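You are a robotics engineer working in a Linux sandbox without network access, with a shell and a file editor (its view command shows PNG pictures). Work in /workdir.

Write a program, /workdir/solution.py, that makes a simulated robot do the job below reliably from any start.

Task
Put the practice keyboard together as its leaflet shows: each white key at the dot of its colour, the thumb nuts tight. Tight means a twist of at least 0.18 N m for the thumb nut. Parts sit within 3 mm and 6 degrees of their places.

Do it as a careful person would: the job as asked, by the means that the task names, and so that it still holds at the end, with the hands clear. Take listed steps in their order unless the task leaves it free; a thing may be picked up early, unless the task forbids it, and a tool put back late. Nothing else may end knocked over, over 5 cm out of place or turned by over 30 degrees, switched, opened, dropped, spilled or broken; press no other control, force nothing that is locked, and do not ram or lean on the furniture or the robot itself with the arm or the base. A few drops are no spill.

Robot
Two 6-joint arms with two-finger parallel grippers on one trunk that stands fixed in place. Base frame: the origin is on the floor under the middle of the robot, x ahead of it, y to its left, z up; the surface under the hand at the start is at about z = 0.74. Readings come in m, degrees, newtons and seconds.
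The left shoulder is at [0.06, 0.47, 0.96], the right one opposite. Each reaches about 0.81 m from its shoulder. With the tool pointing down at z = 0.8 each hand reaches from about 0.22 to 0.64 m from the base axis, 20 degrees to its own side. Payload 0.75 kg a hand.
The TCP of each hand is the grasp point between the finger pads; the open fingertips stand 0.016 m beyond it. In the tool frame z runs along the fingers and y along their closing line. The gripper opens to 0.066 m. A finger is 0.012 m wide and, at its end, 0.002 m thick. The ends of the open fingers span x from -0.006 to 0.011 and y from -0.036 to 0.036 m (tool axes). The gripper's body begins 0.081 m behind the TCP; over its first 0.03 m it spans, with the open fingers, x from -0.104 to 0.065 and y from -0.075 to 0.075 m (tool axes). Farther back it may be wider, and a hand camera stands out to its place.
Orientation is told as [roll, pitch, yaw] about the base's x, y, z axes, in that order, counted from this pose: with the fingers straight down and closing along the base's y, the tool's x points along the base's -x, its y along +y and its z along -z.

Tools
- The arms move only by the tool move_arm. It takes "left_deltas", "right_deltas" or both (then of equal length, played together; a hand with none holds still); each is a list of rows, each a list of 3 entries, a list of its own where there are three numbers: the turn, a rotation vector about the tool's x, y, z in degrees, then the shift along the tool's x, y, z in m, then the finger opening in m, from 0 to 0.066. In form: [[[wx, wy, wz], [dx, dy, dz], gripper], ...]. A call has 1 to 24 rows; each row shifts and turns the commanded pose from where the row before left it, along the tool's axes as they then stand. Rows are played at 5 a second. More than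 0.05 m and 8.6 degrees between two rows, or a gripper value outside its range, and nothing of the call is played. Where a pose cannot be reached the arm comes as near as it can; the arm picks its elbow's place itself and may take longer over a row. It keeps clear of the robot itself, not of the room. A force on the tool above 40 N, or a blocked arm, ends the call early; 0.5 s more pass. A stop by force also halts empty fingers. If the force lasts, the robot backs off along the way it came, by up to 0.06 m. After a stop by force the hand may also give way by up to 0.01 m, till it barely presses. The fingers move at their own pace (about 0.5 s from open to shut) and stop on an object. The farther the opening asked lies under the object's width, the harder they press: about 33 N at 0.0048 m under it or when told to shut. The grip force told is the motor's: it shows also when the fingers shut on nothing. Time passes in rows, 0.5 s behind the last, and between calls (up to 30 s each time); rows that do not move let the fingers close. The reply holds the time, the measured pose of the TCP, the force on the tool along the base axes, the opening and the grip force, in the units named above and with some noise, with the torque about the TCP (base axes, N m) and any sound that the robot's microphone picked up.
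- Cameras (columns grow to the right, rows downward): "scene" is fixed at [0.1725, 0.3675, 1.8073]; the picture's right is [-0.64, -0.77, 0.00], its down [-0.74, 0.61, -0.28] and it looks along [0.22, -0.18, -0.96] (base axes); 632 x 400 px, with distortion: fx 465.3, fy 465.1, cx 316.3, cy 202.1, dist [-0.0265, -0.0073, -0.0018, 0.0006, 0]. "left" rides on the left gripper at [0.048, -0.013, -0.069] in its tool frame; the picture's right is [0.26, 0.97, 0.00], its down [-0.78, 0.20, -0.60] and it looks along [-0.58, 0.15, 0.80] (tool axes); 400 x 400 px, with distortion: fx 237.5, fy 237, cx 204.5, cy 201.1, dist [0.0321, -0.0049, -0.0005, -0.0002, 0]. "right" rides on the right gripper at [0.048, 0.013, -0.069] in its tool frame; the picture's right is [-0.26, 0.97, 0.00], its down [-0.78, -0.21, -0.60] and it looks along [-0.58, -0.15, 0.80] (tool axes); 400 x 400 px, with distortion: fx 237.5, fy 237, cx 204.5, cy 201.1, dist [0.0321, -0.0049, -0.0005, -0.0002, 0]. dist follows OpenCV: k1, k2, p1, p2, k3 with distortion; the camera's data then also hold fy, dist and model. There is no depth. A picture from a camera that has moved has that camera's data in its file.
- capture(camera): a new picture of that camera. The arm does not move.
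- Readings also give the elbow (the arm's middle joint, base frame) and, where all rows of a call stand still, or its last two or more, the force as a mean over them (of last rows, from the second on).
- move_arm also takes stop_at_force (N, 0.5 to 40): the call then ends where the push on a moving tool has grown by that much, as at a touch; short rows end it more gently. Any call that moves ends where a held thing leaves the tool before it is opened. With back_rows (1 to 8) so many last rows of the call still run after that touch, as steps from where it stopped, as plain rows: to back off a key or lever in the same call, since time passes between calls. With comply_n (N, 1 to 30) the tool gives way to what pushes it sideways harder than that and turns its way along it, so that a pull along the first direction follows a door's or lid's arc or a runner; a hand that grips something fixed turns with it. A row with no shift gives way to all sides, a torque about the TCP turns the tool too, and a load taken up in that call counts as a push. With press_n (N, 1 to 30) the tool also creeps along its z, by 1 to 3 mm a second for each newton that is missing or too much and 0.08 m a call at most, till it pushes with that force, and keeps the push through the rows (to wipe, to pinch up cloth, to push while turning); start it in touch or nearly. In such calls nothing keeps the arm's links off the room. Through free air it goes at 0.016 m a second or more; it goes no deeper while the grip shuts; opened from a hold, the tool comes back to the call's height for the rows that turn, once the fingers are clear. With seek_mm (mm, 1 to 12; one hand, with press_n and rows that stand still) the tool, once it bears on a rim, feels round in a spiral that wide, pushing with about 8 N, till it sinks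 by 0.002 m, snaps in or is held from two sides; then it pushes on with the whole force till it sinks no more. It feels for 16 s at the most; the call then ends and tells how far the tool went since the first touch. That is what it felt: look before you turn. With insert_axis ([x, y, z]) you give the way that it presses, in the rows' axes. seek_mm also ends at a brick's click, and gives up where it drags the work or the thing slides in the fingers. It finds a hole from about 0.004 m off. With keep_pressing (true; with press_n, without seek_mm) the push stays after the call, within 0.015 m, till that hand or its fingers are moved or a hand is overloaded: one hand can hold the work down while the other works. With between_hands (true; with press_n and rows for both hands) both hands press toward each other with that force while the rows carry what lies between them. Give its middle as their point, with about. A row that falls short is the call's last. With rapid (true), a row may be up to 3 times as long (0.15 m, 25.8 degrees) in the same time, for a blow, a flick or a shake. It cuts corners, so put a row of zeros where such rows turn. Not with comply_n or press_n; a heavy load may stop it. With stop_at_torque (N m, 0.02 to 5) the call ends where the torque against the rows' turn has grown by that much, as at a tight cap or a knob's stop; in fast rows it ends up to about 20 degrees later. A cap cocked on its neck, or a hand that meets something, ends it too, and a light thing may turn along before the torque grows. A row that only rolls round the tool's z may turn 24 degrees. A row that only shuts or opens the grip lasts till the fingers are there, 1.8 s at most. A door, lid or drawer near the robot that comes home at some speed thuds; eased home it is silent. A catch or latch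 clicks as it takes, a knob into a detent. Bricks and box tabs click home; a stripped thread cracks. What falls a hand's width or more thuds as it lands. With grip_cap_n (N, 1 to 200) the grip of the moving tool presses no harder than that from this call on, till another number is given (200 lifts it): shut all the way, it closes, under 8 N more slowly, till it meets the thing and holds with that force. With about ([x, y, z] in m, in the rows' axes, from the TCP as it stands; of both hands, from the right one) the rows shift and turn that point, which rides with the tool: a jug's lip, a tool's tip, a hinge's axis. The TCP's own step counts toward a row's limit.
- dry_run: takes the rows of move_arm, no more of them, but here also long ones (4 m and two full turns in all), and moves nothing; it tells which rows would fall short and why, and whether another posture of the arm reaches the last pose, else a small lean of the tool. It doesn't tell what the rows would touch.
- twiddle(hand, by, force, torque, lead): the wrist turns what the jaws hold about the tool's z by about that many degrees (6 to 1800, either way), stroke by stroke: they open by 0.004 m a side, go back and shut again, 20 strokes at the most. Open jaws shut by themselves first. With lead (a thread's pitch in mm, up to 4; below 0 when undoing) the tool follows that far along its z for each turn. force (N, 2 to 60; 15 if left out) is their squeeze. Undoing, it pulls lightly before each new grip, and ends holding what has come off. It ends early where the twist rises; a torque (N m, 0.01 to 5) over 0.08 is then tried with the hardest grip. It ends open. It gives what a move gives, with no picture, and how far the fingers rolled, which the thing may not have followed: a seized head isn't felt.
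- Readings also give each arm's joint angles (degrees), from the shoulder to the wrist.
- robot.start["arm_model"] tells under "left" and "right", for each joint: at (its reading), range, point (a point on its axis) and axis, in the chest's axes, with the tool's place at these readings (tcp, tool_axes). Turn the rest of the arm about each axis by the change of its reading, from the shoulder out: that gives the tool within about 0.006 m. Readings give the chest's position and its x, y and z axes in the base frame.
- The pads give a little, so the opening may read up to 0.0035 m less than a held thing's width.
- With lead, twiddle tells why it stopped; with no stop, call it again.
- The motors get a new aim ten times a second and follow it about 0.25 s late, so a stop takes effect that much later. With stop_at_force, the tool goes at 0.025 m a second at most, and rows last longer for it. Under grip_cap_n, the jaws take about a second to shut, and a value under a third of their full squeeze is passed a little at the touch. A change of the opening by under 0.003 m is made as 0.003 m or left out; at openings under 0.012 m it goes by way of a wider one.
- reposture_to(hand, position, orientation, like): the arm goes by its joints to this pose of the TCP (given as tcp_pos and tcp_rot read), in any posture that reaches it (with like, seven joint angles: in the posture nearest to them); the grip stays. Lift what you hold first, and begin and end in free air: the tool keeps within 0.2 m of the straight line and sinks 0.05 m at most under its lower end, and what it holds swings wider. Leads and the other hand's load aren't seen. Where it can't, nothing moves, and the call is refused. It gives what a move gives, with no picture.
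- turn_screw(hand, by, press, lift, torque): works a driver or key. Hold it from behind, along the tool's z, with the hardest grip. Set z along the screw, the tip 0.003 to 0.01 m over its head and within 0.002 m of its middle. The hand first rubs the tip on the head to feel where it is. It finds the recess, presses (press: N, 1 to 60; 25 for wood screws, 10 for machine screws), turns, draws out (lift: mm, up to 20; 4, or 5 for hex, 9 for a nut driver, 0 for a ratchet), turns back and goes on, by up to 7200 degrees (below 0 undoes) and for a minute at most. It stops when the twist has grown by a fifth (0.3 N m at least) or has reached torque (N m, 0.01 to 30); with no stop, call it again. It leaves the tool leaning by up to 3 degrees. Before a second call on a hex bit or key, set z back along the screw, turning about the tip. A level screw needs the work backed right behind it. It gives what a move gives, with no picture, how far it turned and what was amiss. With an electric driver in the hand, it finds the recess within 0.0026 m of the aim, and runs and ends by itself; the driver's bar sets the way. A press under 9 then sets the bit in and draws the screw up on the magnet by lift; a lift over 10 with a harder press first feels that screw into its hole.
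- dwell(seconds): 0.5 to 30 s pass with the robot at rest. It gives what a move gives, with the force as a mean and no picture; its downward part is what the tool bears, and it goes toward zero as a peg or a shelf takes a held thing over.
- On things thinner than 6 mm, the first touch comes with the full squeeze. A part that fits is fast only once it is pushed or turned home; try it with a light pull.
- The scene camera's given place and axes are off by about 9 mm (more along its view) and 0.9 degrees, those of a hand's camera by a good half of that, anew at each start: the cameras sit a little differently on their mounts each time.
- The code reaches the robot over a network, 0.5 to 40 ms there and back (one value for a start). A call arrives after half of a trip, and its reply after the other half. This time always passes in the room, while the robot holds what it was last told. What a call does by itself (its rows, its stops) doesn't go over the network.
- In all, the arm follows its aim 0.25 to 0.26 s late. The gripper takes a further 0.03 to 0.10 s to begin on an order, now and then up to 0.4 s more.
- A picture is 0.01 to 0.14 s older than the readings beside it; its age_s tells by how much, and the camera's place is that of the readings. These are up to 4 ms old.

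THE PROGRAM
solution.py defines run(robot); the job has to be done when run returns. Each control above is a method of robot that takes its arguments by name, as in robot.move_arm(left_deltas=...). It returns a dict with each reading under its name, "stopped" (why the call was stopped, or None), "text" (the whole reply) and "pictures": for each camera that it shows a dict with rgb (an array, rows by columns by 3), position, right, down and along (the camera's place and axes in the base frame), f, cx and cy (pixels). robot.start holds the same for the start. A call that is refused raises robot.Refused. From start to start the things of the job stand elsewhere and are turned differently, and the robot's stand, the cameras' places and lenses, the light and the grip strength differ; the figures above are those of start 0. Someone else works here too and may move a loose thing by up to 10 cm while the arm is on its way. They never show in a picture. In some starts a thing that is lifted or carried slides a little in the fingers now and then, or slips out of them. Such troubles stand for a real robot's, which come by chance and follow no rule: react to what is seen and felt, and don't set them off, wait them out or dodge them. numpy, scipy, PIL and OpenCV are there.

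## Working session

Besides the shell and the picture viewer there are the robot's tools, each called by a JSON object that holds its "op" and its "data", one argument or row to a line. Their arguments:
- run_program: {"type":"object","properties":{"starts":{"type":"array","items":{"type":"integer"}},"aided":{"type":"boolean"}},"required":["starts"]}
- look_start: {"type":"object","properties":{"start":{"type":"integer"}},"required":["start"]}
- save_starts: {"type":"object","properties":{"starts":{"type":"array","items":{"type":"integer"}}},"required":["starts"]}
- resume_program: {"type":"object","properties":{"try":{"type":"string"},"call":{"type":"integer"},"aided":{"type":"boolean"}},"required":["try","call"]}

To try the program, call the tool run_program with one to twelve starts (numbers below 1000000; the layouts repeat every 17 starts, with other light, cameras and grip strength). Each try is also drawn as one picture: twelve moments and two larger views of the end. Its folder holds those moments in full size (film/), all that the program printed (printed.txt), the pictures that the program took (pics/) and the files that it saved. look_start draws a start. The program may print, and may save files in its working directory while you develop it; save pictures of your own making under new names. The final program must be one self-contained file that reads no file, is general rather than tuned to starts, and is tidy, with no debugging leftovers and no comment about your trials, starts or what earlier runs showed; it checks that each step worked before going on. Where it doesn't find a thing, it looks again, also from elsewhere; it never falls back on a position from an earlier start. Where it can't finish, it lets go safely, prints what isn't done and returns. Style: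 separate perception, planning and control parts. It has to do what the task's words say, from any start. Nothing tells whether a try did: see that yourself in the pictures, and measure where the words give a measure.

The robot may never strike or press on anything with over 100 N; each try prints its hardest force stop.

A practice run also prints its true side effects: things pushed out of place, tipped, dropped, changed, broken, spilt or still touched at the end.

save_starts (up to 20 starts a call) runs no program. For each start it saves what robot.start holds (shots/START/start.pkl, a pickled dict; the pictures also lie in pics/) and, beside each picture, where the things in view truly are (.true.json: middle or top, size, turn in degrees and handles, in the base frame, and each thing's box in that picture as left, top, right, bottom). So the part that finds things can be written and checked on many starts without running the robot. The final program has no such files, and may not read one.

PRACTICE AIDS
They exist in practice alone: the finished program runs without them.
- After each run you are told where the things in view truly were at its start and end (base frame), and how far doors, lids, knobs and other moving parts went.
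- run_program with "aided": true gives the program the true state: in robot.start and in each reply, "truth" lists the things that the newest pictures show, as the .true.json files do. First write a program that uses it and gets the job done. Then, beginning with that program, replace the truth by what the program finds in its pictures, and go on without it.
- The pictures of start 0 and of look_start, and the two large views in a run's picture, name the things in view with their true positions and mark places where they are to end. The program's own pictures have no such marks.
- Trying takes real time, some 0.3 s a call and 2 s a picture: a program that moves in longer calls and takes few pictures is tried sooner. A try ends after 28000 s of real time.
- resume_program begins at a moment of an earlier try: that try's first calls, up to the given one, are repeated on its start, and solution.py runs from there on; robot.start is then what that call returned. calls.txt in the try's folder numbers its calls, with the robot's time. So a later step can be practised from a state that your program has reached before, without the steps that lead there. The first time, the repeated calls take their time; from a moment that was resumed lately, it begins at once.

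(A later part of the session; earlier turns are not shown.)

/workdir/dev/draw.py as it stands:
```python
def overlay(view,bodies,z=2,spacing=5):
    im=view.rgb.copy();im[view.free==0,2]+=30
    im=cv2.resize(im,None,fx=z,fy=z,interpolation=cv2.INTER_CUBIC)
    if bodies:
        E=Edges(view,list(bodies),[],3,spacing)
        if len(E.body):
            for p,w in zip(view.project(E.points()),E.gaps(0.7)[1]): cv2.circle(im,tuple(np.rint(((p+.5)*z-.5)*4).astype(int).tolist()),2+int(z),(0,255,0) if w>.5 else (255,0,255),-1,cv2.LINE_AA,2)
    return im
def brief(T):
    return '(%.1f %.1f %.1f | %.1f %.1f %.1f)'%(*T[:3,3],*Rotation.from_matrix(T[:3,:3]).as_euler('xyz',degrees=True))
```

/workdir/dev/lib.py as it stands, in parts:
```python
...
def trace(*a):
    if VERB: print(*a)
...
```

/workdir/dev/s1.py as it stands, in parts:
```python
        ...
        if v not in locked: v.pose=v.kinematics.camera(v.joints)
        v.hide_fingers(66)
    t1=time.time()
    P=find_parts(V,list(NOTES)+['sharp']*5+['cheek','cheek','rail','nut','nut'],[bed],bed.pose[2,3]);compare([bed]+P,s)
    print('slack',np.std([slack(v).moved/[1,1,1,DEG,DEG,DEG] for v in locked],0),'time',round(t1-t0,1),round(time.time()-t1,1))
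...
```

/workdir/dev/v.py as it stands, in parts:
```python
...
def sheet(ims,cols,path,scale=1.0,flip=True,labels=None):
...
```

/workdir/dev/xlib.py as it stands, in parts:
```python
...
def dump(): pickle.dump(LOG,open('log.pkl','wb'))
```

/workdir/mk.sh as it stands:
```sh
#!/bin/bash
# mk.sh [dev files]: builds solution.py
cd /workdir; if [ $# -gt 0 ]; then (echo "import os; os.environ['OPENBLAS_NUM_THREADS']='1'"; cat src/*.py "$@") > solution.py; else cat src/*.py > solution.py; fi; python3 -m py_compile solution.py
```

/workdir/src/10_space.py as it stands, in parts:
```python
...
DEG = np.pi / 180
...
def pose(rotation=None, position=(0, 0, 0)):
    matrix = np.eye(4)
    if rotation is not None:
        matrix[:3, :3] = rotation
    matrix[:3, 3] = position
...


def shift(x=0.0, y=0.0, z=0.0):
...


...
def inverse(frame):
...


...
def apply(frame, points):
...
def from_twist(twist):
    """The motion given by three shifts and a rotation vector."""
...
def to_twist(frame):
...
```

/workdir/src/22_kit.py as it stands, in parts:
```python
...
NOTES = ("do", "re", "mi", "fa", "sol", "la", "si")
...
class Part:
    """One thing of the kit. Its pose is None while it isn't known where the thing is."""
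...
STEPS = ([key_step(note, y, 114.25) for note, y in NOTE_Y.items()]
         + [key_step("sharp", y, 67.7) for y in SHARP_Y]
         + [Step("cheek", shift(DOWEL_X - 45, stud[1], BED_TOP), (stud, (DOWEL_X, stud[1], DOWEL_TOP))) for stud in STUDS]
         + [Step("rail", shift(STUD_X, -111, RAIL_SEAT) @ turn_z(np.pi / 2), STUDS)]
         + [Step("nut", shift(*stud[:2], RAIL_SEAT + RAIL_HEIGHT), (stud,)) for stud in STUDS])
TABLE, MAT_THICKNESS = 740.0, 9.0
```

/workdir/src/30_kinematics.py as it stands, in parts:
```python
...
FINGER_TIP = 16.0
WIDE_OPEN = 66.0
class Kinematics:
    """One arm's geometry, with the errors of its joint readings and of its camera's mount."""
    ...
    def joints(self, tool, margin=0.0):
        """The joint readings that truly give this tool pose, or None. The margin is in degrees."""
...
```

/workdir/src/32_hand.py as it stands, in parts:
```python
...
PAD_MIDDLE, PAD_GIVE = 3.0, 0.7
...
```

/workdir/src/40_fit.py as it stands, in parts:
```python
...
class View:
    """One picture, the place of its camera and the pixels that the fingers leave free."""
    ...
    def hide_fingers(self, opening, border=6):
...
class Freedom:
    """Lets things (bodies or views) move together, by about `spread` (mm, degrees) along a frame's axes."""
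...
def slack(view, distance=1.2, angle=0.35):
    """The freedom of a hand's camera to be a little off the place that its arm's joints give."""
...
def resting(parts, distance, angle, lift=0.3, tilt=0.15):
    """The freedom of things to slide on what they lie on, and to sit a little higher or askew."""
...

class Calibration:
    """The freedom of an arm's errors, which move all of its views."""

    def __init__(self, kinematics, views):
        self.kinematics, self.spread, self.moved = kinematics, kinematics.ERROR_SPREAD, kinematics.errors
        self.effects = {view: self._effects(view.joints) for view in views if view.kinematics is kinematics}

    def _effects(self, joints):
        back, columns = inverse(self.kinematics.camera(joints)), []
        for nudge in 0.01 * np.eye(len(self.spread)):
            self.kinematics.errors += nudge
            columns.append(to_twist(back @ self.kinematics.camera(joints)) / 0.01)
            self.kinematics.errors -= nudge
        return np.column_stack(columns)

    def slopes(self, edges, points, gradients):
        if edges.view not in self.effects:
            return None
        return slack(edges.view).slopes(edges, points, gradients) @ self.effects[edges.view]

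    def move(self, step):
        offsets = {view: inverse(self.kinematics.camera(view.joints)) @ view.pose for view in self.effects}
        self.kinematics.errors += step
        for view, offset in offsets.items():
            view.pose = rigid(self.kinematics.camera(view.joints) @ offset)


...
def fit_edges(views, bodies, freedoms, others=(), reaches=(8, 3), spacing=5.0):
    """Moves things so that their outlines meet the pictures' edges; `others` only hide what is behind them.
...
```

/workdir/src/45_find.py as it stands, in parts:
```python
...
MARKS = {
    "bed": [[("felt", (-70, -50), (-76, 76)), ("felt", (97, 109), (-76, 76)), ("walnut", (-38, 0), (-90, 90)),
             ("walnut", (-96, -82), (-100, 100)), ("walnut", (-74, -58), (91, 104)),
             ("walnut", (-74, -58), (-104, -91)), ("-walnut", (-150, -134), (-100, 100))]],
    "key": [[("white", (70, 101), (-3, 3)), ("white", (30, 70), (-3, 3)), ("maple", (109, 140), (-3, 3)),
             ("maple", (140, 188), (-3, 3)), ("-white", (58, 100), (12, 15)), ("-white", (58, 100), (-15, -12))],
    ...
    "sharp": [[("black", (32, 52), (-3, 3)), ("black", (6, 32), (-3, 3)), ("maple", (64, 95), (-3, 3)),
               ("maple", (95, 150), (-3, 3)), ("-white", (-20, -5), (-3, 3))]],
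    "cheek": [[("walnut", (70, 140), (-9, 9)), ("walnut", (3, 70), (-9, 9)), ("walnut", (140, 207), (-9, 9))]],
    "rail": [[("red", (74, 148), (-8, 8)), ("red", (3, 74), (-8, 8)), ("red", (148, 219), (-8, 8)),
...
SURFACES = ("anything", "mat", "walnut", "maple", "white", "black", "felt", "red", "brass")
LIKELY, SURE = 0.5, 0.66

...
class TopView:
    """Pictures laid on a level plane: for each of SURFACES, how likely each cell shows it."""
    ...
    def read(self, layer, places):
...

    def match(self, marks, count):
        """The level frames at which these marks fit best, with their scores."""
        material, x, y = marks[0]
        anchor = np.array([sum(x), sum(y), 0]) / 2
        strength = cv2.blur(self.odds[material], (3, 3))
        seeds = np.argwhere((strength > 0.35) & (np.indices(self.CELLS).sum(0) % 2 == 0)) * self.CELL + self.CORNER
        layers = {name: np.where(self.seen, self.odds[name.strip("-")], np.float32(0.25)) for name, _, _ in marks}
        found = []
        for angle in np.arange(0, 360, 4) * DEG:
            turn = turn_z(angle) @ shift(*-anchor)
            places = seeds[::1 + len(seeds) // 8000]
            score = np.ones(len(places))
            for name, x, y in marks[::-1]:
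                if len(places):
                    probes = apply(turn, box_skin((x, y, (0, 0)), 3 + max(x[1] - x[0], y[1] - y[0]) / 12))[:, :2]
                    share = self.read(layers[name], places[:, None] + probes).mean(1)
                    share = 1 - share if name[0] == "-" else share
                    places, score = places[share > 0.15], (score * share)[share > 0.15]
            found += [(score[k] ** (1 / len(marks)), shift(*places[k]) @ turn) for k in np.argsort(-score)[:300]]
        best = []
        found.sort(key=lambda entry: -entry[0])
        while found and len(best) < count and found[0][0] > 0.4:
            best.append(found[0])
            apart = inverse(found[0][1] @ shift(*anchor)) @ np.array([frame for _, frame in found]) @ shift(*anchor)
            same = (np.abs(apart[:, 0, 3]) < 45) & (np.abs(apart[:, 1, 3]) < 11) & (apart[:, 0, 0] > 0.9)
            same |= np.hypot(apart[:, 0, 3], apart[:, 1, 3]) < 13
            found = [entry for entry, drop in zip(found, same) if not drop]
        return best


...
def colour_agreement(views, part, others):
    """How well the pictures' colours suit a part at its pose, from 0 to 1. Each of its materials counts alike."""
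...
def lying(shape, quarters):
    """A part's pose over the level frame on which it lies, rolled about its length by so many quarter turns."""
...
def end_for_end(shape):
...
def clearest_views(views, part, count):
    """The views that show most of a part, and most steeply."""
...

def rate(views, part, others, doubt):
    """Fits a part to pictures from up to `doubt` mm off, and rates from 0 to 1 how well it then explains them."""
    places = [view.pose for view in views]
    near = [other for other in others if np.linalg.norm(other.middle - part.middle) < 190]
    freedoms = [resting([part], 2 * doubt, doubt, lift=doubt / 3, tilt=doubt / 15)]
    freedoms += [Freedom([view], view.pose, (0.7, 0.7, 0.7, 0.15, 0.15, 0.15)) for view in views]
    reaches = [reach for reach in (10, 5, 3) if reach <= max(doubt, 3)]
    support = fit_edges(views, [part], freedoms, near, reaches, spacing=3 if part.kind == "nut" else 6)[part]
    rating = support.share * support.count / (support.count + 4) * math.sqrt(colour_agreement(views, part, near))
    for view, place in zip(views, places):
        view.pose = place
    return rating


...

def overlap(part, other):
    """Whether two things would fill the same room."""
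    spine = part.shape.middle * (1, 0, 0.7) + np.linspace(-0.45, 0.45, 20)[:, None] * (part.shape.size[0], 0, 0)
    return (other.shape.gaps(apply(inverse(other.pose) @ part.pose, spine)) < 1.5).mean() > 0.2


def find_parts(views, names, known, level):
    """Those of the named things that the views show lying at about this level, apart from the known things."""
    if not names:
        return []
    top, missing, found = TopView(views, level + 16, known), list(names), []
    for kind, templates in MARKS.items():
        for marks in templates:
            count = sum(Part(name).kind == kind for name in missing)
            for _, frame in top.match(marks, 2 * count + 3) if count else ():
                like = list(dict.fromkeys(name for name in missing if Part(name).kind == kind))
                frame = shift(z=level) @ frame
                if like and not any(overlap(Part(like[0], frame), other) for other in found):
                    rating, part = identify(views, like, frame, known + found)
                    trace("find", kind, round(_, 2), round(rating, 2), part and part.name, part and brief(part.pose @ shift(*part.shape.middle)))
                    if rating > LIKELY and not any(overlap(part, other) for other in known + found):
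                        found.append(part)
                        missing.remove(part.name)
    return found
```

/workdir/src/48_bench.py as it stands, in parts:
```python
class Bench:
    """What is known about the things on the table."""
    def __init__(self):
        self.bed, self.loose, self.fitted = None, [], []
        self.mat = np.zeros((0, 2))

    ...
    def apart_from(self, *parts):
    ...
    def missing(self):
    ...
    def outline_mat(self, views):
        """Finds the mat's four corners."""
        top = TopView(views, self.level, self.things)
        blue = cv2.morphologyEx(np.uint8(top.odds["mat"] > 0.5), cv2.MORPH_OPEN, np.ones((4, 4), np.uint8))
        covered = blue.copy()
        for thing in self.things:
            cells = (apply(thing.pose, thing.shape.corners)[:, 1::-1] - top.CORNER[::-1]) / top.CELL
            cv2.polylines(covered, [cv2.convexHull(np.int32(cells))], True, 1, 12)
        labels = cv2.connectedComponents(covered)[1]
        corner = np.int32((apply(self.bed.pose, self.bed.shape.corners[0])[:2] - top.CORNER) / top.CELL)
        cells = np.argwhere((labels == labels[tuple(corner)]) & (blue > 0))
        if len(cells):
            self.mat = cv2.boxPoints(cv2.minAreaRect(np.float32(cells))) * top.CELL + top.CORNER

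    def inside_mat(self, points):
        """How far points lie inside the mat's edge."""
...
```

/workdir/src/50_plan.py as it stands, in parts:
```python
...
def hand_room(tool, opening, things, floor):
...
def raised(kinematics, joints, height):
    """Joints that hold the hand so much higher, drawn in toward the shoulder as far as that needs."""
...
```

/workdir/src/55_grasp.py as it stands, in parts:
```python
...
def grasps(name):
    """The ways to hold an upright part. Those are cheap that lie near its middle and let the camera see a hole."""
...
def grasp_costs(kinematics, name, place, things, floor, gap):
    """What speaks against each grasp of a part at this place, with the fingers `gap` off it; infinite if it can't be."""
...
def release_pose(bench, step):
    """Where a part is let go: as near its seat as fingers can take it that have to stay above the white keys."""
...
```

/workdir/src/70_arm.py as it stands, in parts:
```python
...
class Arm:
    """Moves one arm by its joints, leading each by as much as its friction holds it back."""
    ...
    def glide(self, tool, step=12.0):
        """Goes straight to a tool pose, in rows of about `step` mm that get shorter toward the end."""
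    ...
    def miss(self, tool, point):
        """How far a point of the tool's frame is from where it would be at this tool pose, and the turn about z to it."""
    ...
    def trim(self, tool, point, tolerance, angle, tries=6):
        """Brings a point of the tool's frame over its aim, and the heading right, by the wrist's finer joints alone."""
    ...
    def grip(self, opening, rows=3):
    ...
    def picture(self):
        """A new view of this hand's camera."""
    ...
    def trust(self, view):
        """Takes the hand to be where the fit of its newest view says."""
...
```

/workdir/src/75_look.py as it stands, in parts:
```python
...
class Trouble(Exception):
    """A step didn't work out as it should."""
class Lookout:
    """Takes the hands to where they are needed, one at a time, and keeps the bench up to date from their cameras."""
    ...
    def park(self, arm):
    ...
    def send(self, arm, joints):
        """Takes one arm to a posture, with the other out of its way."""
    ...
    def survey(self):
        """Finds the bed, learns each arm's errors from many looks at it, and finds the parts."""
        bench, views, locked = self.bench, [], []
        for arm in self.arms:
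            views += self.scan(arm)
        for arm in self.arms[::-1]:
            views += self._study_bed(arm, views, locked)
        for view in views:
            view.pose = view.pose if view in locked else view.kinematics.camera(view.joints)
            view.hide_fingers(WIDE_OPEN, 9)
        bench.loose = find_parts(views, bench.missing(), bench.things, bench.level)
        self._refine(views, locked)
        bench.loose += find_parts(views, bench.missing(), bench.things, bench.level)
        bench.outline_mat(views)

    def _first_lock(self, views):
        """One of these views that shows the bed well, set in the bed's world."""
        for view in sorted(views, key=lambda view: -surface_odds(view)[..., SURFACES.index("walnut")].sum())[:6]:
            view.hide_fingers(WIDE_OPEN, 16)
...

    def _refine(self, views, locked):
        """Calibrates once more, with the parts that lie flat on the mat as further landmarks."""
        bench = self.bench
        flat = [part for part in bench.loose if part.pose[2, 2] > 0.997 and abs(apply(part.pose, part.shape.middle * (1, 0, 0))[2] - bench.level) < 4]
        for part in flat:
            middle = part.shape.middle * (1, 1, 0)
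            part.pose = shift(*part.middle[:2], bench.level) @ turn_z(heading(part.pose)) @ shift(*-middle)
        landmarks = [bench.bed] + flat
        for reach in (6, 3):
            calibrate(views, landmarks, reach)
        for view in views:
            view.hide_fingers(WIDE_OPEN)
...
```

View /workdir/pics/a.png

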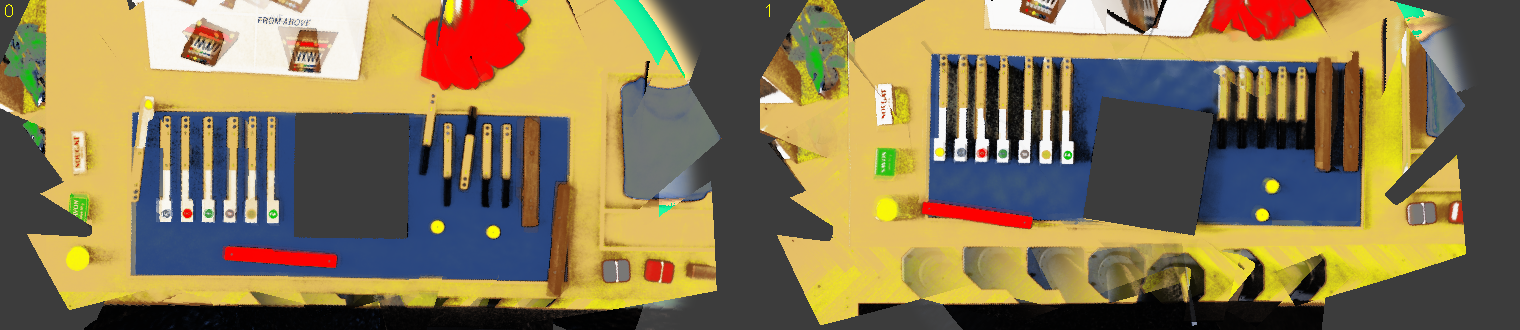

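```bash
cd /workdir
python3 - <<'E'
s=open('src/45_find.py').read()
a=s.index('def rate(');b=s.index('def overlap(');c=s.index('def find_parts(')
s=s[:a]+'''def rate(views, part, others, reaches, freedom):
    """Fits a part to pictures, and rates from 0 to 1 how well it then explains them."""
    places = [view.pose for view in views]
    near = [other for other in others if np.linalg.norm(other.middle - part.middle) < 190]
    freedoms = [freedom] + [Freedom([view], view.pose, (0.7, 0.7, 0.7, 0.15, 0.15, 0.15)) for view in views]
    support = fit_edges(views, [part], freedoms, near, reaches, spacing=3 if part.kind == "nut" else 6)[part]
    rating = support.share * support.count / (support.count + 4) * math.sqrt(colour_agreement(views, part, near))
    for view, place in zip(views, places):
        view.pose = place
    return rating * (1.0 if part.pose[2, 2] > 0.8 else 0.9)


def identify(views, names, frame, others):
    """Which of these like things lies at a level frame, and on which of its sides: (rating, part)."""
    sample = Part("re" if names[0] in NOTES and len(names) > 1 else names[0], frame)
    views, rated = clearest_views(views, sample, 2), [(0.0, None)]
    sides = {"nut": (0, 2), "cheek": (0, 1), "rail": (0, 1)}.get(sample.kind, (0, 1, -1, 2))
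    starts = [(0, 0), (0, 4), (0, -4)] + [(quarters, 0) for quarters in sides[1:]]
    for quarters, aside in starts if views else ():
        part = Part(sample.name, frame @ shift(y=aside) @ lying(sample.shape, quarters))
        if rate(views, part, others, (9, 5), resting([part], 15, 6, lift=1.5, tilt=0.1)) < 0.25:
            continue
        turns = [np.eye(4)] + [end_for_end(part.shape)] * (part.kind == "cheek")
        variants = [Part(name, part.pose @ turn) for name in names for turn in turns]
        variants.sort(key=lambda variant: -colour_agreement(views, variant, []))
        for variant in variants[:3 if quarters else 1]:
            rated.append((rate(views, variant, others, (5, 3), resting([variant], 8, 4, lift=3, tilt=0.6)), variant))
        if max(rating for rating, _ in rated) > SURE:
            break
    return max(rated, key=lambda entry: entry[0])


'''+s[b:c]+'''def find_parts(views, bench, lift=0.0):
    """Adds to the bench those of its missing parts that the views show, lying `lift` over the mat or the table."""
    top = TopView(views, bench.level + lift + 16, [] if lift else bench.things) if bench.missing() else None
    for kind in ("key", "sharp", "cheek", "rail", "nut"):
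        def wanted():
            return [name for name in bench.missing() if Part(name).kind == kind]

        def accept(part):
            if part.name in wanted() and not any(overlap(part, other) for other in bench.things):
                bench.loose.append(part)

        matches = [match for marks in MARKS[kind] if wanted() for match in top.match(marks, 2 * len(wanted()) + 3, bench.on_offer)]
        doubtful = []
        for _, frame in sorted(matches, key=lambda match: -match[0]):
            if wanted():
                frame = shift(z=bench.floor(Part(wanted()[0], frame).middle) + lift) @ frame
                if not any(overlap(Part(wanted()[0], frame), other) for other in bench.things):
                    rating, part = identify(views, list(dict.fromkeys(wanted())), frame, bench.things)
                    trace("find", kind, round(_, 2), round(rating, 2), part and part.name, part and brief(part.pose @ shift(*part.shape.middle)))
                    if rating > SURE:
                        accept(part)
                    elif rating > LIKELY:
                        doubtful.append((rating, part))
        for _, part in sorted(doubtful, key=lambda entry: -entry[0]):
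            accept(part)

'''
s=s.replace('LIKELY, SURE = 0.5, 0.66','LIKELY, SURE = 0.52, 0.68')
s=s.replace('def match(self, marks, count):','def match(self, marks, count, prior=lambda places: np.ones(len(places))):')
s=s.replace('''            score = np.ones(len(places))
''','''            score = prior(places + apply(turn, (reach, 0, 0))[:2]) ** len(marks)
            places, score = places[score > 0], score[score > 0]
''').replace('''        strength = cv2.blur''','''        reach = np.mean([min(x[0] for _, x, _ in marks), max(x[1] for _, x, _ in marks)])
        strength = cv2.blur''').replace('''        layers = {name''','''        seeds = seeds[prior(seeds) > 0]
        layers = {name''')
s=s.replace('''("maple", (95, 150), (-3, 3)), ("-white", (-20, -5), (-3, 3))]]''','''("maple", (95, 150), (-3, 3)), ("-white", (-20, -5), (-3, 3))]]''')
s=s.replace('''("walnut", (140, 207), (-9, 9))]]''','''("walnut", (140, 207), (-9, 9)),
               ("-walnut", (-24, -12), (-9, 9)), ("-walnut", (222, 234), (-9, 9))]]''')
open('src/45_find.py','w').write(s)
s=open('src/48_bench.py').read()
s+='''    def floor(self, point):
        """The height of the mat or of the bare table at a point."""
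        return self.level - MAT_THICKNESS * (self.inside_mat(point) < -6)

    def on_offer(self, places):
        """How believable it is, from 0 to 1, that a part has its middle at these places."""
        outside = np.maximum(-self.inside_mat(places), 0)
        return np.where((outside < 190) & (places[:, 0] > 190), 1 - outside / 700, 0)

'''
s=s.replace('self.mat = np.zeros((0, 2))','self.mat = None').replace('''        if len(cells):
            self.mat = cv2.boxPoints(cv2.minAreaRect(np.float32(cells))) * top.CELL + top.CORNER''','''        cells = cells * top.CELL + top.CORNER if len(cells) > 999 else apply(self.bed.pose, self.bed.shape.corners)[:, :2]
        self.mat = cv2.boxPoints(cv2.minAreaRect(np.float32(cells)))''')
open('src/48_bench.py','w').write(s)
s=open('src/75_look.py').read()
s=s.replace('''        bench.loose = find_parts(views, bench.missing(), bench.things, bench.level)
        self._refine(views, locked)
        bench.loose += find_parts(views, bench.missing(), bench.things, bench.level)
        bench.outline_mat(views)
''','''        bench.outline_mat(views)
        find_parts(views, bench)
        self._refine(views)
        find_parts(views, bench)
''').replace('def _refine(self, views, locked)','def _refine(self, views)')
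open('src/75_look.py','w').write(s)
s=open('dev/s1.py').read().replace("P=find_parts(V,list(NOTES)+['sharp']*5+['cheek','cheek','rail','nut','nut'],[bed],bed.pose[2,3]);","B=Bench();B.bed=bed;B.outline_mat(V);print('mat',B.mat.round().ravel());find_parts(V,B);Lookout(list(A.values()),B)._refine(V);find_parts(V,B);P=B.loose;").replace('v.hide_fingers(66)','v.hide_fingers(66,9)');open('dev/s1.py','w').write(s)
E
(python3 dev/s1.py 0 1 2 > /tmp/o1 2>&1 & python3 dev/s1.py 4 7 11 > /tmp/o2 2>&1; wait; cat /tmp/o1 /tmp/o2 | grep -v '^[0-9]* [lr]')
```

```text
mat [ 216. -196.  551. -198.  556.  623.  220.  625.]
18 bed -4,0,2/-0; re -2,-0,2/-0; la -1,0,2/-0; do -1,1,2/-0; mi -0,-1,2/-1; si -2,0,2/-0; sol -2,-0,2/-0; fa -2,0,2/-1; sharp -5,-0,2/-0; sharp -5,-1,2/0; sharp -5,-0,2/0; sharp -5,-1,2/-0; sharp -5,-1,2/0; cheek -5,-1,2/-0; cheek -5,-1,2/-1; rail -3,1,-3/-1; nut[ 283. -162.  758.]; nut[299.  -4. 758.]
slack [0.37 0.35 0.26 0.06 0.09 0.06] time 3.9 10.2
mat [ 215. -332.  552. -336.  563.  530.  225.  534.]
18 bed -4,-3,4/-1; la -0,-2,4/-1; sol -1,-3,4/-1; si -1,-2,4/-1; re -2,-3,4/-1; mi 1,-0,4/-1; fa -2,-2,4/-1; do -1,-2,4/-1; sharp -6,-4,4/-1; sharp -7,-4,4/-1; sharp -5,-4,4/-1; sharp -7,-4,4/-1; sharp -6,-4,4/-1; cheek -9,-3,4/-1; cheek -8,-4,4/-1; rail -3,-0,3/-0; nut[ 315. -188.  760.]; nut[324. -75. 760.]
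slack [0.32 0.48 0.4  0.15 0.12 0.07] time 4.6 16.6
mat [ 316.  494.  342. -372.  677. -362.  651.  504.]
18 bed 3,-1,1/-0; do 5,-0,1/-0; mi 4,-2,1/-0; la 4,-1,1/-1; sol 4,-2,1/-1; fa 3,-1,0/-1; si 4,-1,1/-1; re 3,-2,0/-1; sharp 2,-2,1/-0; sharp 1,-2,1/-0; sharp 2,-2,1/-0; sharp 2,-2,1/-1; sharp 3,-2,1/-0; cheek 1,-2,1/-0; cheek 1,-2,1/-0; rail 3,0,1/180; nut[ 387. -288.  757.]; nut[ 437. -127.  757.]
slack [0.33 0.35 0.3  0.07 0.07 0.05] time 5.8 15.2
mat [ 233. -434.  568. -441.  587.  426.  252.  434.]
17 bed 5,4,-1/1; la 2,4,-2/0; fa 3,4,-2/0; do 2,5,-2/1; mi 2,3,-2/0; si 3,4,-2/1; re 3,4,-2/1; sol 3,3,-2/0; sharp 7,4,-2/0; sharp 7,4,-2/1; sharp 6,4,-2/1; sharp 7,3,-2/1; sharp 6,4,-2/1; cheek 8,3,-2/1; cheek 8,3,-2/1; nut[ 323. -229.  754.]; nut[ 296. -378.  754.]
slack [0.4  0.53 0.34 0.08 0.08 0.09] time 4.2 16.1
mat [ 328. -401.  664. -408.  682.  457.  346.  464.]
18 bed 2,4,1/0; sol 0,5,1/0; fa 2,5,1/0; la 0,5,1/1; re 1,5,1/0; si 1,5,1/1; do 0,6,1/1; mi -0,4,1/-0; sharp 5,4,1/1; sharp 5,4,1/1; sharp 4,5,1/1; sharp 5,5,1/1; sharp 6,4,1/1; cheek 6,3,1/1; cheek 6,4,1/1; rail 0,4,1/0; nut[ 351. -205.  757.]; nut[ 408. -226.  757.]
slack [0.38 0.41 0.57 0.14 0.13 0.1 ] time 4.7 19.9
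mat [ 228. -388.  562. -388.  562.  476.  228.  476.]
18 bed -2,-2,1/0; do 1,-1,0/0; sol -0,-2,0/-0; la 1,-2,0/-0; si -0,-2,-0/0; fa -1,-1,-0/-0; re 0,-2,-0/-0; mi 1,-2,-2/-175 T86; sharp -2,-2,0/0; sharp -2,-2,0/0; sharp -2,-3,0/0; sharp -2,-3,0/0; sharp -3,-3,0/0; cheek -3,-2,0/-0; cheek -4,-3,0/-1; rail 0,1,-0/-180; nut[ 262. -345.  761.]; nut[ 257. -192.  756.]
slack [0.21 0.33 0.33 0.09 0.09 0.06] time 5.4 15.7
```

```bash
cd /workdir
cat >> src/75_look.py <<'E'
    def sight_part(self, arm, part):
        """Looks at a loose part from where the hand is. Returns whether it lies about where it was believed to."""
        view = arm.picture()
        freedom = resting([part], 12, 5, lift=1.5, tilt=0.3)
        rating = rate([view], part, self.bench.apart_from(part), (12, 6, 3), freedom)
        trace_view(view, [part], "part %s %.2f %s" % (part.name, rating, freedom.moved[:3].round(1)))
        return rating > LIKELY

    def sight_load(self, arm, looseness=1.0):
        """Measures how the part sits in the fingers. Returns whether it is there."""
        view, part = arm.picture(), arm.held
        part.pose = arm.tool @ arm.hold
        freedom = in_hand(part, arm.tool, looseness)
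        support = fit_edges([view], [part], [freedom], reaches=(14, 7, 3), spacing=4)[part]
        arm.hold = inverse(arm.tool) @ part.pose
        trace_view(view, [part], "load %s %.2f %d %s" % (part.name, *support, (freedom.moved / [1, 1, 1, DEG, DEG, DEG]).round(1)))
        return support.share > 0.5

    def sight_bed(self, arm, reaches=(8, 3)):
        """Measures where the hand and its load are over the bed. Returns whether both are about where believed."""
        view, part, bench = arm.picture(), arm.held, self.bench
        part.pose = arm.tool @ arm.hold
        camera = slack(view)
        camera.members.append(part)
        load = in_hand(part, arm.tool, 0.4)
        support = fit_edges([view], [bench.bed, part], [camera, load], bench.fitted, reaches, spacing=4)
        arm.trust(view)
        arm.hold = inverse(arm.tool) @ part.pose
        trace_view(view, [bench.bed, part] + bench.fitted, "bed %.2f %d load %.2f %d %s %s" % (*support[bench.bed], *support[part], (camera.moved / [1, 1, 1, DEG, DEG, DEG]).round(1), (load.moved / [1, 1, 1, DEG, DEG, DEG]).round(1)))
        return min(support[bench.bed].share, support[part].share) > 0.45

E
python3 - <<'E'
s=open('src/40_fit.py').read()
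s=s.replace('''class Calibration:''','''def in_hand(part, tool, looseness):
    """The freedom of a part to slide and swivel between the pads."""
    return Freedom([part], tool @ shift(PAD_MIDDLE, 0, 10), looseness * np.array((3, 0.7, 3, 1.0, 3, 1.0)))


class Calibration:''');open('src/40_fit.py','w').write(s)
E
cat > src/80_skills.py <<'E'

# ======================================================================
# Control: taking, setting down and fitting parts
# ======================================================================

class Fitter:
    """The hands' skills."""

    def __init__(self, lookout):
        self.lookout, self.bench = lookout, lookout.bench

    def widest_opening(self, tool, grasp, part):
        """The opening that leaves the fingers most room between a part and its neighbours."""
        others = self.bench.apart_from(part)
        gap = max((3, 4, 5, 7, 9), key=lambda gap: min(gap, hand_room(tool, grasp.width + 2 * gap, others, 0)))
        return grasp.width + 2 * gap

    def take(self, arm, part, grasp):
        """Picks a loose part up."""
        arm.opening = WIDE_OPEN
        self.lookout.send(arm, raised(arm.kinematics, arm.kinematics.joints(part.pose @ grasp.tool), 50))
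        if not self.lookout.sight_part(arm, part):
            raise Trouble(f"the {part.name} is not where it was")
        tool = part.pose @ grasp.tool
        arm.opening = self.widest_opening(tool, grasp, part)
        arm.glide(shift(z=17) @ tool)
        arm.trim(tool, (0, 0, FINGER_TIP), 1.2, 1.0, 3)
        arm.glide(tool, 6)
        trace("take", arm.miss(tool, (0, 0, 16)).round(2))
        arm.trim(tool, (0, 0, FINGER_TIP), 0.8, 0.7, 3)
        arm.grip(grasp.width - 7, 4)
        trace("gripped", arm.width, arm.miss(tool, (0, 0, 16)).round(2), arm.reply[arm.side + "_gripper_force"])
        if not -4.5 < arm.width - grasp.width < 2:
            raise Trouble(f"the fingers did not close on the {part.name}")
        missed = to_twist(inverse(arm.tool) @ tool) * (1, 0, 1, 0, 1, 0)
        arm.held, arm.hold = part, from_twist(missed) @ inverse(grasp.tool)
        arm.glide(shift(z=45) @ tool)
        if not self.lookout.sight_load(arm):
            raise Trouble(f"the {part.name} is not in the fingers")

    def seat(self, arm, step):
        """Lowers the held part on to its pins and lets it go."""
        bench, part, lookout = self.bench, arm.held, self.lookout

        def over(height):
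            return bench.bed.pose @ shift(z=height - step.seat[2, 3]) @ step.seat @ inverse(arm.hold)

        def state(tag):
            p = inverse(bench.bed.pose) @ arm.tool @ arm.hold @ inverse(step.seat)
            trace(tag, [(apply(p, (x, y, step.seat[2, 3])) - (x, y, z)).round(1) for x, y, z in step.pins], brief(p).split("|")[1], arm.reply[arm.side + "_ft_force"], round(arm.width, 1))

        top = step.pins[0][2]
        lookout.send(arm, raised(arm.kinematics, arm.kinematics.joints(over(top)), 40))
        lookout.sight_bed(arm)
        state("high")
        arm.glide(over(top + 3))
        lookout.sight_bed(arm)
        state("low")
        hole = apply(arm.hold @ inverse(step.seat), (*step.pins[0][:2], step.seat[2, 3]))
        arm.trim(over(top + 3), hole, 0.4, 0.25)
        state("trimmed")
        arm.glide(over(top - 4), 2)
        state("in")
        arm.glide(release_pose(bench, step) @ inverse(arm.hold), 3)
        state("down")
        lookout.sight_bed(arm)
        state("seen")
        arm.grip(arm.width + 7, 3)
        arm.held = None
        arm.glide(shift(z=45) @ arm.tool)
        arm.grip(WIDE_OPEN)
        bench.loose.remove(part)
        part.pose = bench.bed.pose @ step.seat
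        view = arm.picture()
        support = fit_edges([view], [bench.bed, part], [slack(view), resting([part], 1, 1, 4, 1.5)], bench.fitted, (10, 5, 3))
        bench.fitted.append(part)
        trace_view(view, [bench.bed] + bench.fitted, "seated %.2f %.2f %s" % (support[bench.bed].share, support[part].share, brief(inverse(bench.bed.pose @ step.seat @ shift(*part.shape.middle)) @ part.pose @ shift(*part.shape.middle))))

E
cat > dev/h.py <<'E'

# ---------------- development harness
import pickle,time,traceback
np.set_printoptions(precision=2,suppress=True,linewidth=220)
exec(open('/workdir/dev/draw.py').read())
class Counted:
    n=0;clock=0;views=0
    def __init__(s,r): s.r=r;s.start=r.start;s.Refused=r.Refused
    def __getattr__(s,k):
        def f(**a):
            Counted.n+=1;d=getattr(s.r,k)(**a);Counted.clock=d.get('clock',Counted.clock)
            odd=[l for l in d['text'].split('\n') if any(w in l.lower() for w in('sound','heard','thud','click','stop','reach','left the','slip','crack'))]
            if k!='capture' and (odd or d.get('stopped')): trace('  !',k,d.get('stopped'),' / '.join(odd)[:400])
            return d
        return f
def trace(*a):
    with open('trace.txt','a') as f: print('%d %.0fs'%(Counted.n,Counted.clock),*a,file=f)
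def trace_view(view,bodies,tag):
    Counted.views+=1;trace('v%d'%Counted.views,tag)
    with open('views.pkl','ab') as f: pickle.dump(dict(n=Counted.views,tag=tag,png=cv2.imencode('.png',view.rgb)[1],free=np.packbits(view.free),v={k:getattr(view,k) for k in('gain','joints','focal','centre','distortion','pose')},kin=dict(view.kinematics.__dict__),bodies=[(b.name,b.pose) for b in bodies]),f)
def save_state(arms,bench,tag):
    trace('STATE',tag)
    pickle.dump(dict(arms=[(a.kinematics.__dict__,{k:getattr(a,k) for k in('gain','lead','command','opening','joints','width')}) for a in arms],bed=bench.bed.pose,mat=bench.mat,loose=[(p.name,p.pose) for p in bench.loose],fitted=[(p.name,p.pose) for p in bench.fitted]),open('state_%d.pkl'%Counted.n,'wb'))
def load_state(robot,path):
    D=pickle.load(open('/workdir/runs/'+path,'rb'));Counted.n=int(path.split('_')[-1][:-4]);robot.start=pickle.load(open('/workdir/shots/0/start.pkl','rb'))
    arms=[Arm(robot,'left'),Arm(robot,'right')];b=Bench()
    for a,(k,d) in zip(arms,D['arms']): a.kinematics.__dict__.update(k);a.__dict__.update(d)
    b.bed=Part('bed',D['bed']);b.mat=D['mat'];b.loose=[Part(*p) for p in D['loose']];b.fitted=[Part(*p) for p in D['fitted']]
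    return arms,b
E
cat > dev/x5.py <<'E'
def run(robot):
    robot=Counted(robot);arms=[Arm(robot,'left'),Arm(robot,'right')];bench=Bench();look=Lookout(arms,bench);F=Fitter(look)
    try:
        look.survey();save_state(arms,bench,'survey');a=arms[0]
        for step in STEPS[:7]:
            part=next(p for p in bench.loose if p.name==step.name)
            c=grasp_costs(a.kinematics,part.name,part.pose,bench.apart_from(part),bench.floor(part.middle),3)+grasp_costs(a.kinematics,part.name,release_pose(bench,step),bench.apart_from(part),0,2)+[g.cost for g in grasps(part.name)]
            g=grasps(part.name)[c.argmin()];trace('STEP',step.name,c.min(),brief(g.tool))
            F.take(a,part,g);F.seat(a,step);save_state(arms,bench,step.name)
        look.park(a)
    except Exception: print(traceback.format_exc()[-600:])
E
cat >> dev/lib.py <<'E'
def logged(run):
    out={}
    with open(glob.glob(f'/workdir/runs/{run}*/views.pkl')[0] if '_' not in run else f'/workdir/runs/{run}/views.pkl','rb') as f:
        while True:
            try: d=pickle.load(f)
            except EOFError: return out
            out[d['n']]=d
def revive(d):
    v=View.__new__(View);v.__dict__.update(d['v']);v.rgb=cv2.imdecode(d['png'],1);v.free=np.unpackbits(d['free']).reshape(400,400)
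    v.kinematics=Kinematics.__new__(Kinematics);v.kinematics.__dict__.update(d['kin']);return v,[Part(*b) for b in d['bodies']]
E
cat > dev/show.py <<'E'
# show.py run cols zoom n n n ...   (negative n: no overlay)
from lib import *
L=logged(sys.argv[1]);N=[int(a) for a in sys.argv[4:]];z=float(sys.argv[3])
sheet([overlay(*revive(L[n]),z,6) if n>0 else cv2.resize(revive(L[-n])[0].rgb,None,fx=z,fy=z,interpolation=cv2.INTER_CUBIC) for n in N],int(sys.argv[2]),'/workdir/pics/a.png',labels=['%d %s'%(abs(n),L[abs(n)]['tag'][:22]) for n in N])
E
./mk.sh dev/h.py dev/x5.py
```

```text
(no output)
```

{"op": "run_program", "data": {
  "starts": [0]
}}

```text
start 0: the program ran to its end; ended at 0 s after 0 calls; force stops 0; side effects: none; picture: runs/007_start0/film.png
truly, at the start (base frame, m): key bed middle [0.427, 0.189, 0.791], turned -90.0 degrees; do key middle [0.436, 0.516, 0.758], turned -90.0 degrees; re key middle [0.436, 0.387, 0.758], turned -90.0 degrees; mi key middle [0.435, 0.602, 0.758], turned -90.0 degrees; fa key middle [0.436, 0.344, 0.758], turned -90.0 degrees; sol key middle [0.436, 0.473, 0.758], turned -90.0 degrees; la key middle [0.436, 0.559, 0.758], turned -90.0 degrees; si key middle [0.436, 0.43, 0.758], turned -90.0 degrees; sharp key middle [0.451, 0.037, 0.763], turned -90.0 degrees; sharp key middle [0.451, -0.002, 0.763], turned -90.0 degrees; sharp key middle [0.451, -0.041, 0.763], turned -90.0 degrees; sharp key middle [0.522, -0.08, 0.763], turned -81.0 degrees; sharp key middle [0.451, -0.119, 0.763], turned -90.0 degrees; cheek block middle [0.438, -0.167, 0.767], turned -90.0 degrees; cheek block middle [0.317, -0.216, 0.767], turned -90.0 degrees; key stop rail middle [0.237, 0.36, 0.757], turned 86.0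 degrees
truly, at the end (base frame, m): key bed middle [0.427, 0.189, 0.791], turned -90.0 degrees; do key middle [0.436, 0.516, 0.758], turned -90.0 degrees; re key middle [0.436, 0.387, 0.758], turned -90.0 degrees; mi key middle [0.435, 0.602, 0.758], turned -90.0 degrees; fa key middle [0.436, 0.344, 0.758], turned -90.0 degrees; sol key middle [0.436, 0.473, 0.758], turned -90.0 degrees; la key middle [0.436, 0.559, 0.758], turned -90.0 degrees; si key middle [0.436, 0.43, 0.758], turned -90.0 degrees; sharp key middle [0.451, 0.037, 0.763], turned -90.0 degrees; sharp key middle [0.451, -0.002, 0.763], turned -90.0 degrees; sharp key middle [0.451, -0.041, 0.763], turned -90.0 degrees; sharp key middle [0.522, -0.08, 0.763], turned -81.0 degrees; sharp key middle [0.451, -0.119, 0.763], turned -90.0 degrees; cheek block middle [0.438, -0.167, 0.767], turned -90.0 degrees; cheek block middle [0.317, -0.216, 0.767], turned -90.0 degrees; key stop rail middle [0.237, 0.36, 0.757], turned 86.0 degrees
Traceback (most recent call last):
  File "solution.py", line 1553, in run
    look.survey();save_state(arms,bench,'survey');a=arms[0]
    ~~~~~~~~~~~^^
  File "solution.py", line 1340, in survey
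    views += self.scan(arm)
             ~~~~~~~~~^^^^^
  File "solution.py", line 1333, in scan
    for k, y in enumerate((560, 400, 230, 60)[side < 0:]) for x in (320, 510)[::(-1) ** k]]
                          ~~~~~~~~~~~~~~~~~~~^^^^^^^^^^^
TypeError: slice indices must be integers or None or have an __index__ method
```

```bash
cd /workdir; grep -v find runs/007*/trace.txt | head -48 | sed 's/array//g;s/  */ /g' | cut -c1-170
```

```text
grep: runs/007*/trace.txt: No such file or directory
```

```bash
cd /workdir; sed -i 's/\[side < 0:\]/[int(side < 0):]/' src/75_look.py; wc -l src/*.py | tr '\n' ' '; ./mk.sh dev/h.py dev/x5.py; python3 -m pyflakes solution.py 2>&1 | head -5
```

```text
   11 src/00_head.py    74 src/10_space.py    31 src/15_looks.py    91 src/20_shapes.py    99 src/22_kit.py    74 src/30_kinematics.py    30 src/32_hand.py   306 src/40_fit.py   247 src/45_find.py    54 src/48_bench.py    84 src/50_plan.py    58 src/55_grasp.py   131 src/70_arm.py   151 src/75_look.py    78 src/80_skills.py  1519 total 
python3.13: No module named pyflakes
```

{"op": "run_program", "data": {
  "starts": [0]
}}

```text
start 0: the program ran to its end; ended at 416 s after 276 calls; force stops 0; side effects: none; picture: runs/008_start0/film.png
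truly, at the start (base frame, m): key bed middle [0.427, 0.189, 0.791], turned -90.0 degrees; do key middle [0.436, 0.516, 0.758], turned -90.0 degrees; re key middle [0.436, 0.387, 0.758], turned -90.0 degrees; mi key middle [0.435, 0.602, 0.758], turned -90.0 degrees; fa key middle [0.436, 0.344, 0.758], turned -90.0 degrees; sol key middle [0.436, 0.473, 0.758], turned -90.0 degrees; la key middle [0.436, 0.559, 0.758], turned -90.0 degrees; si key middle [0.436, 0.43, 0.758], turned -90.0 degrees; sharp key middle [0.451, 0.037, 0.763], turned -90.0 degrees; sharp key middle [0.451, -0.002, 0.763], turned -90.0 degrees; sharp key middle [0.451, -0.041, 0.763], turned -90.0 degrees; sharp key middle [0.522, -0.08, 0.763], turned -81.0 degrees; sharp key middle [0.451, -0.119, 0.763], turned -90.0 degrees; cheek block middle [0.438, -0.167, 0.767], turned -90.0 degrees; cheek block middle [0.317, -0.216, 0.767], turned -90.0 degrees; key stop rail middle [0.237, 0.36, 0.757], turned 86.0 degrees
truly, at the end (base frame, m): key bed middle [0.427, 0.189, 0.791], turned -90.0 degrees; do key middle [0.436, 0.256, 0.804], turned -108.0 degrees; re key middle [0.438, 0.232, 0.808], turned -107.0 degrees; mi key middle [0.438, 0.215, 0.785], turned -102.0 degrees; fa key middle [0.434, 0.185, 0.812], turned -86.0 degrees; sol key middle [0.438, 0.166, 0.785], turned -90.0 degrees; la key middle [0.438, 0.143, 0.785], turned -90.0 degrees; si key middle [0.443, 0.125, 0.804], turned -82.0 degrees; sharp key middle [0.451, 0.037, 0.763], turned -90.0 degrees; sharp key middle [0.451, -0.002, 0.763], turned -90.0 degrees; sharp key middle [0.451, -0.041, 0.763], turned -90.0 degrees; sharp key middle [0.522, -0.08, 0.763], turned -81.0 degrees; sharp key middle [0.451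, -0.119, 0.763], turned -90.0 degrees; cheek block middle [0.438, -0.167, 0.767], turned -90.0 degrees; cheek block middle [0.318, -0.216, 0.767], turned -90.0 degrees; key stop rail middle [0.237, 0.36, 0.757], turned 86.0 degrees
```

```bash
cd /workdir; grep -v find runs/008*/trace.txt | head -48 | sed 's/array//g;s/  */ /g' | cut -c1-170
```

```text
46 69s calibrated right 8 [ 0.01 0.1 0.19 -1.89 1.36 -1.58 -0.16 -0. -0. -3.63 0.34 -0.95 -0.2 0.25 0.1 ] [1.13 1.13 1.15]
65 110s calibrated left 14 [-1.18 0.28 -0.17 3.04 0.34 1.49 -0.16 -0.08 0.08 -1.09 2.84 7.23 -0.21 0.42 0.5 ] [0.94 0.98 1.04]
65 110s refined [([-1.32, 0.21, -0.1 , 3.07, 0.38, 1.42, -0.12, -0.1 , 0.02, -0.98, 3.11, 6.91, -0.19, 0.39, 0.47]), ([ 0.5 , 0.21, -0.01, -1.99, 1.52, -1.28, -0.1 , -0.0
65 110s STATE survey
65 110s STEP do 0.15334444444444445 (73.2 0.0 22.5 | 180.0 -24.0 -0.0)
69 139s v1 part do 0.86 [-0.6 0.1 0.2]
74 144s take [ 0.06 1.49 -0.26 0. ]
78 148s gripped 12.200000000000001 [0.93 0.96 0.34 0. ] 20.5
80 150s v2 load do 0.86 139 [-0.6 0. 0.8 0.2 0.5 -0.8]
84 164s v3 bed 0.83 510 load 0.76 135 [-2.1 -0.9 0.8 0.1 0.3 0.1] [-0. 0.1 0.2 0. -0. -0.1]
84 164s high [([ 1.9, -1.1, 40.5]), ([ 1.8, -1.5, 47.9])] -0.9 -1.2 -0.3) [1.0, -1.5, 2.8] 12.2
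86 165s v4 bed 0.83 302 load 0.77 135 [-0.1 -1.5 1. -0.1 -0.2 -0. ] [-0. 0. 0.1 0. 0.1 -0.1]
86 165s low [([ 1.8, -4. , 4.6]), ([ 1.8, -4.5, 11.2])] -0.1 -0.5 -0.4) [1.0, -1.0, 3.2] 12.2
91 169s trimmed [([ 0.1, -0.3, 4. ]), ([ 0.1, -0.2, 10.3])] 0.7 -0.2 0.1) [2.1, -0.9, -2.1] 12.2
92 171s in [([ 1.1, -3.1, -1.5]), ([ 1.1, -3.5, 5.3])] -0.4 -0.7 -0.3) [0.3, -1.4, 4.8] 12.2
93 173s down [([ 1.4, -4.5, -12.8]), ([ 1.4, -5.2, -5.8])] -0.5 -0.8 -0.6) [-2.3, 0.5, 7.1] 12.2
94 173s v5 bed 0.83 361 load 0.68 135 [ 0.3 -1.5 0.9 -0.3 -0.4 -0.1] [ 0.3 0.1 -4.6 -0.3 1.3 0.4]
94 173s seen [([-0.2, -5.1, -7.7]), ([-0.2, -6.2, 0.5])] -0.4 -1.9 -1.0) [-2.3, 0.5, 7.1] 12.2
98 178s v6 seated 0.76 0.28 (1.0 0.2 0.5 | 0.0 0.6 0.4)
98 178s STATE do
98 178s STEP re 0.15334444444444445 (73.2 0.0 22.5 | 180.0 -24.0 -0.0)
100 181s v7 part re 0.84 [-0.6 -0.2 0.8]
105 186s take [0.86 1.41 0.8 0. ]
107 188s gripped 12.200000000000001 [-0.08 -0.04 0.21 -0. ] 20.4
109 190s v8 load re 0.88 139 [-0.5 0. 0.6 0.1 0.4 -0.5]
111 193s v9 bed 0.80 486 load 0.84 137 [-2.5 -1.3 0.5 -0.2 0.4 0.3] [-0. 0. -0. 0. -0. -0.1]
111 193s high [([-0.9, 3.7, 37.9]), ([-0.9, 3.5, 44.1])] 0.1 -0.0 -0.2) [-1.2, 0.1, 2.9] 12.2
113 195s v10 bed 0.75 345 load 0.82 139 [-0.9 -1.6 0.6 -0.3 -0.1 -0. ] [ 0. -0. -0. -0.1 -0.1 0.1]
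113 195s low [([ 0.7, -3. , 4.5]), ([ 0.7, -3.6, 10.5])] 0.6 0.1 -0.6) [0.7, -0.7, 4.8] 12.2
119 199s trimmed [([ 0.9, -0.9, 6.9]), ([ 0.9, -1. , 14.1])] 2.0 -1.0 -0.2) [3.0, -1.7, -1.0] 12.2
120 202s in [([-0.5, -4.3, -2.8]), ([-0.5, -5.5, 3.7])] -0.1 -0.4 -1.0) [-0.5, -3.1, 4.6] 12.2
121 204s down [([ -0.1, -3.1, -13. ]), ([-0.1, -3.2, -6.3])] -0.2 -0.6 -0.1) [-5.1, 0.3, 10.9] 12.2
122 204s v11 bed 0.75 421 load 0.70 133 [-0.8 -2. 0.4 -0.5 -0.1 -0. ] [ 0.2 -0.1 -5.2 -0.3 2. 0.4]
122 204s seen [([-1.5, -3.3, -7. ]), ([-1.5, -3.9, 1.7])] -0.3 -2.4 -0.6) [-5.1, 0.3, 10.9] 12.2
126 209s v12 seated 0.70 0.32 (0.1 -0.9 3.6 | 2.3 -0.4 0.1)
126 209s STATE re
126 209s STEP mi 0.15334444444444445 (73.2 0.0 22.5 | 180.0 -24.0 -0.0)
130 222s v13 part mi 0.82 [-0.5 0. -0.5]
135 227s take [-0.38 2.8 3.51 -0. ]
139 231s gripped 12.200000000000001 [-2.19 -0.87 3.11 -0.01] 20.3
141 233s v14 load mi 0.87 135 [-0. 0.1 1.1 -0. 0.9 -0.4]
145 246s v15 bed 0.78 548 load 0.80 133 [-1.8 -0.9 -0.3 -0.1 0.2 0.3] [-0. 0.1 0.1 0.1 -0.1 -0.2]
145 246s high [([ 2.6, 1.1, 42.9]), ([ 2.5, 1.3, 49.9])] -0.9 -0.8 0.1) [2.2, -1.2, 3.6] 12.2
147 248s v16 bed 0.72 385 load 0.89 133 [-1.6 -1.9 -0.3 -0.5 0.2 0.1] [ 0.2 -0.3 -1.1 -0.1 0.2 0.1]
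147 248s low [([ 2.7, -2.6, 7.4]), ([ 2.7, -2.8, 14.6])] -1.1 -1.0 -0.2) [-0.1, -1.6, 5.0] 12.2
153 252s trimmed [([ 0.9, -0.1, 7.1]), ([ 0.9, 0. , 14. ])] -0.4 -0.8 0.1) [4.4, -3.8, -1.2] 12.2
154 255s in [([ 0.7, -3.2, -2.2]), ([ 0.7, -3.6, 4.5])] -0.6 -0.6 -0.4) [-5.9, 4.3, 5.4] 12.2
155 257s down [([ 3.4, -4.4, -9.5]), ([ 3.4, -4.6, -2.2])] -1.1 -1.2 -0.2) [-7.9, 5.1, 12.6] 12.2
```

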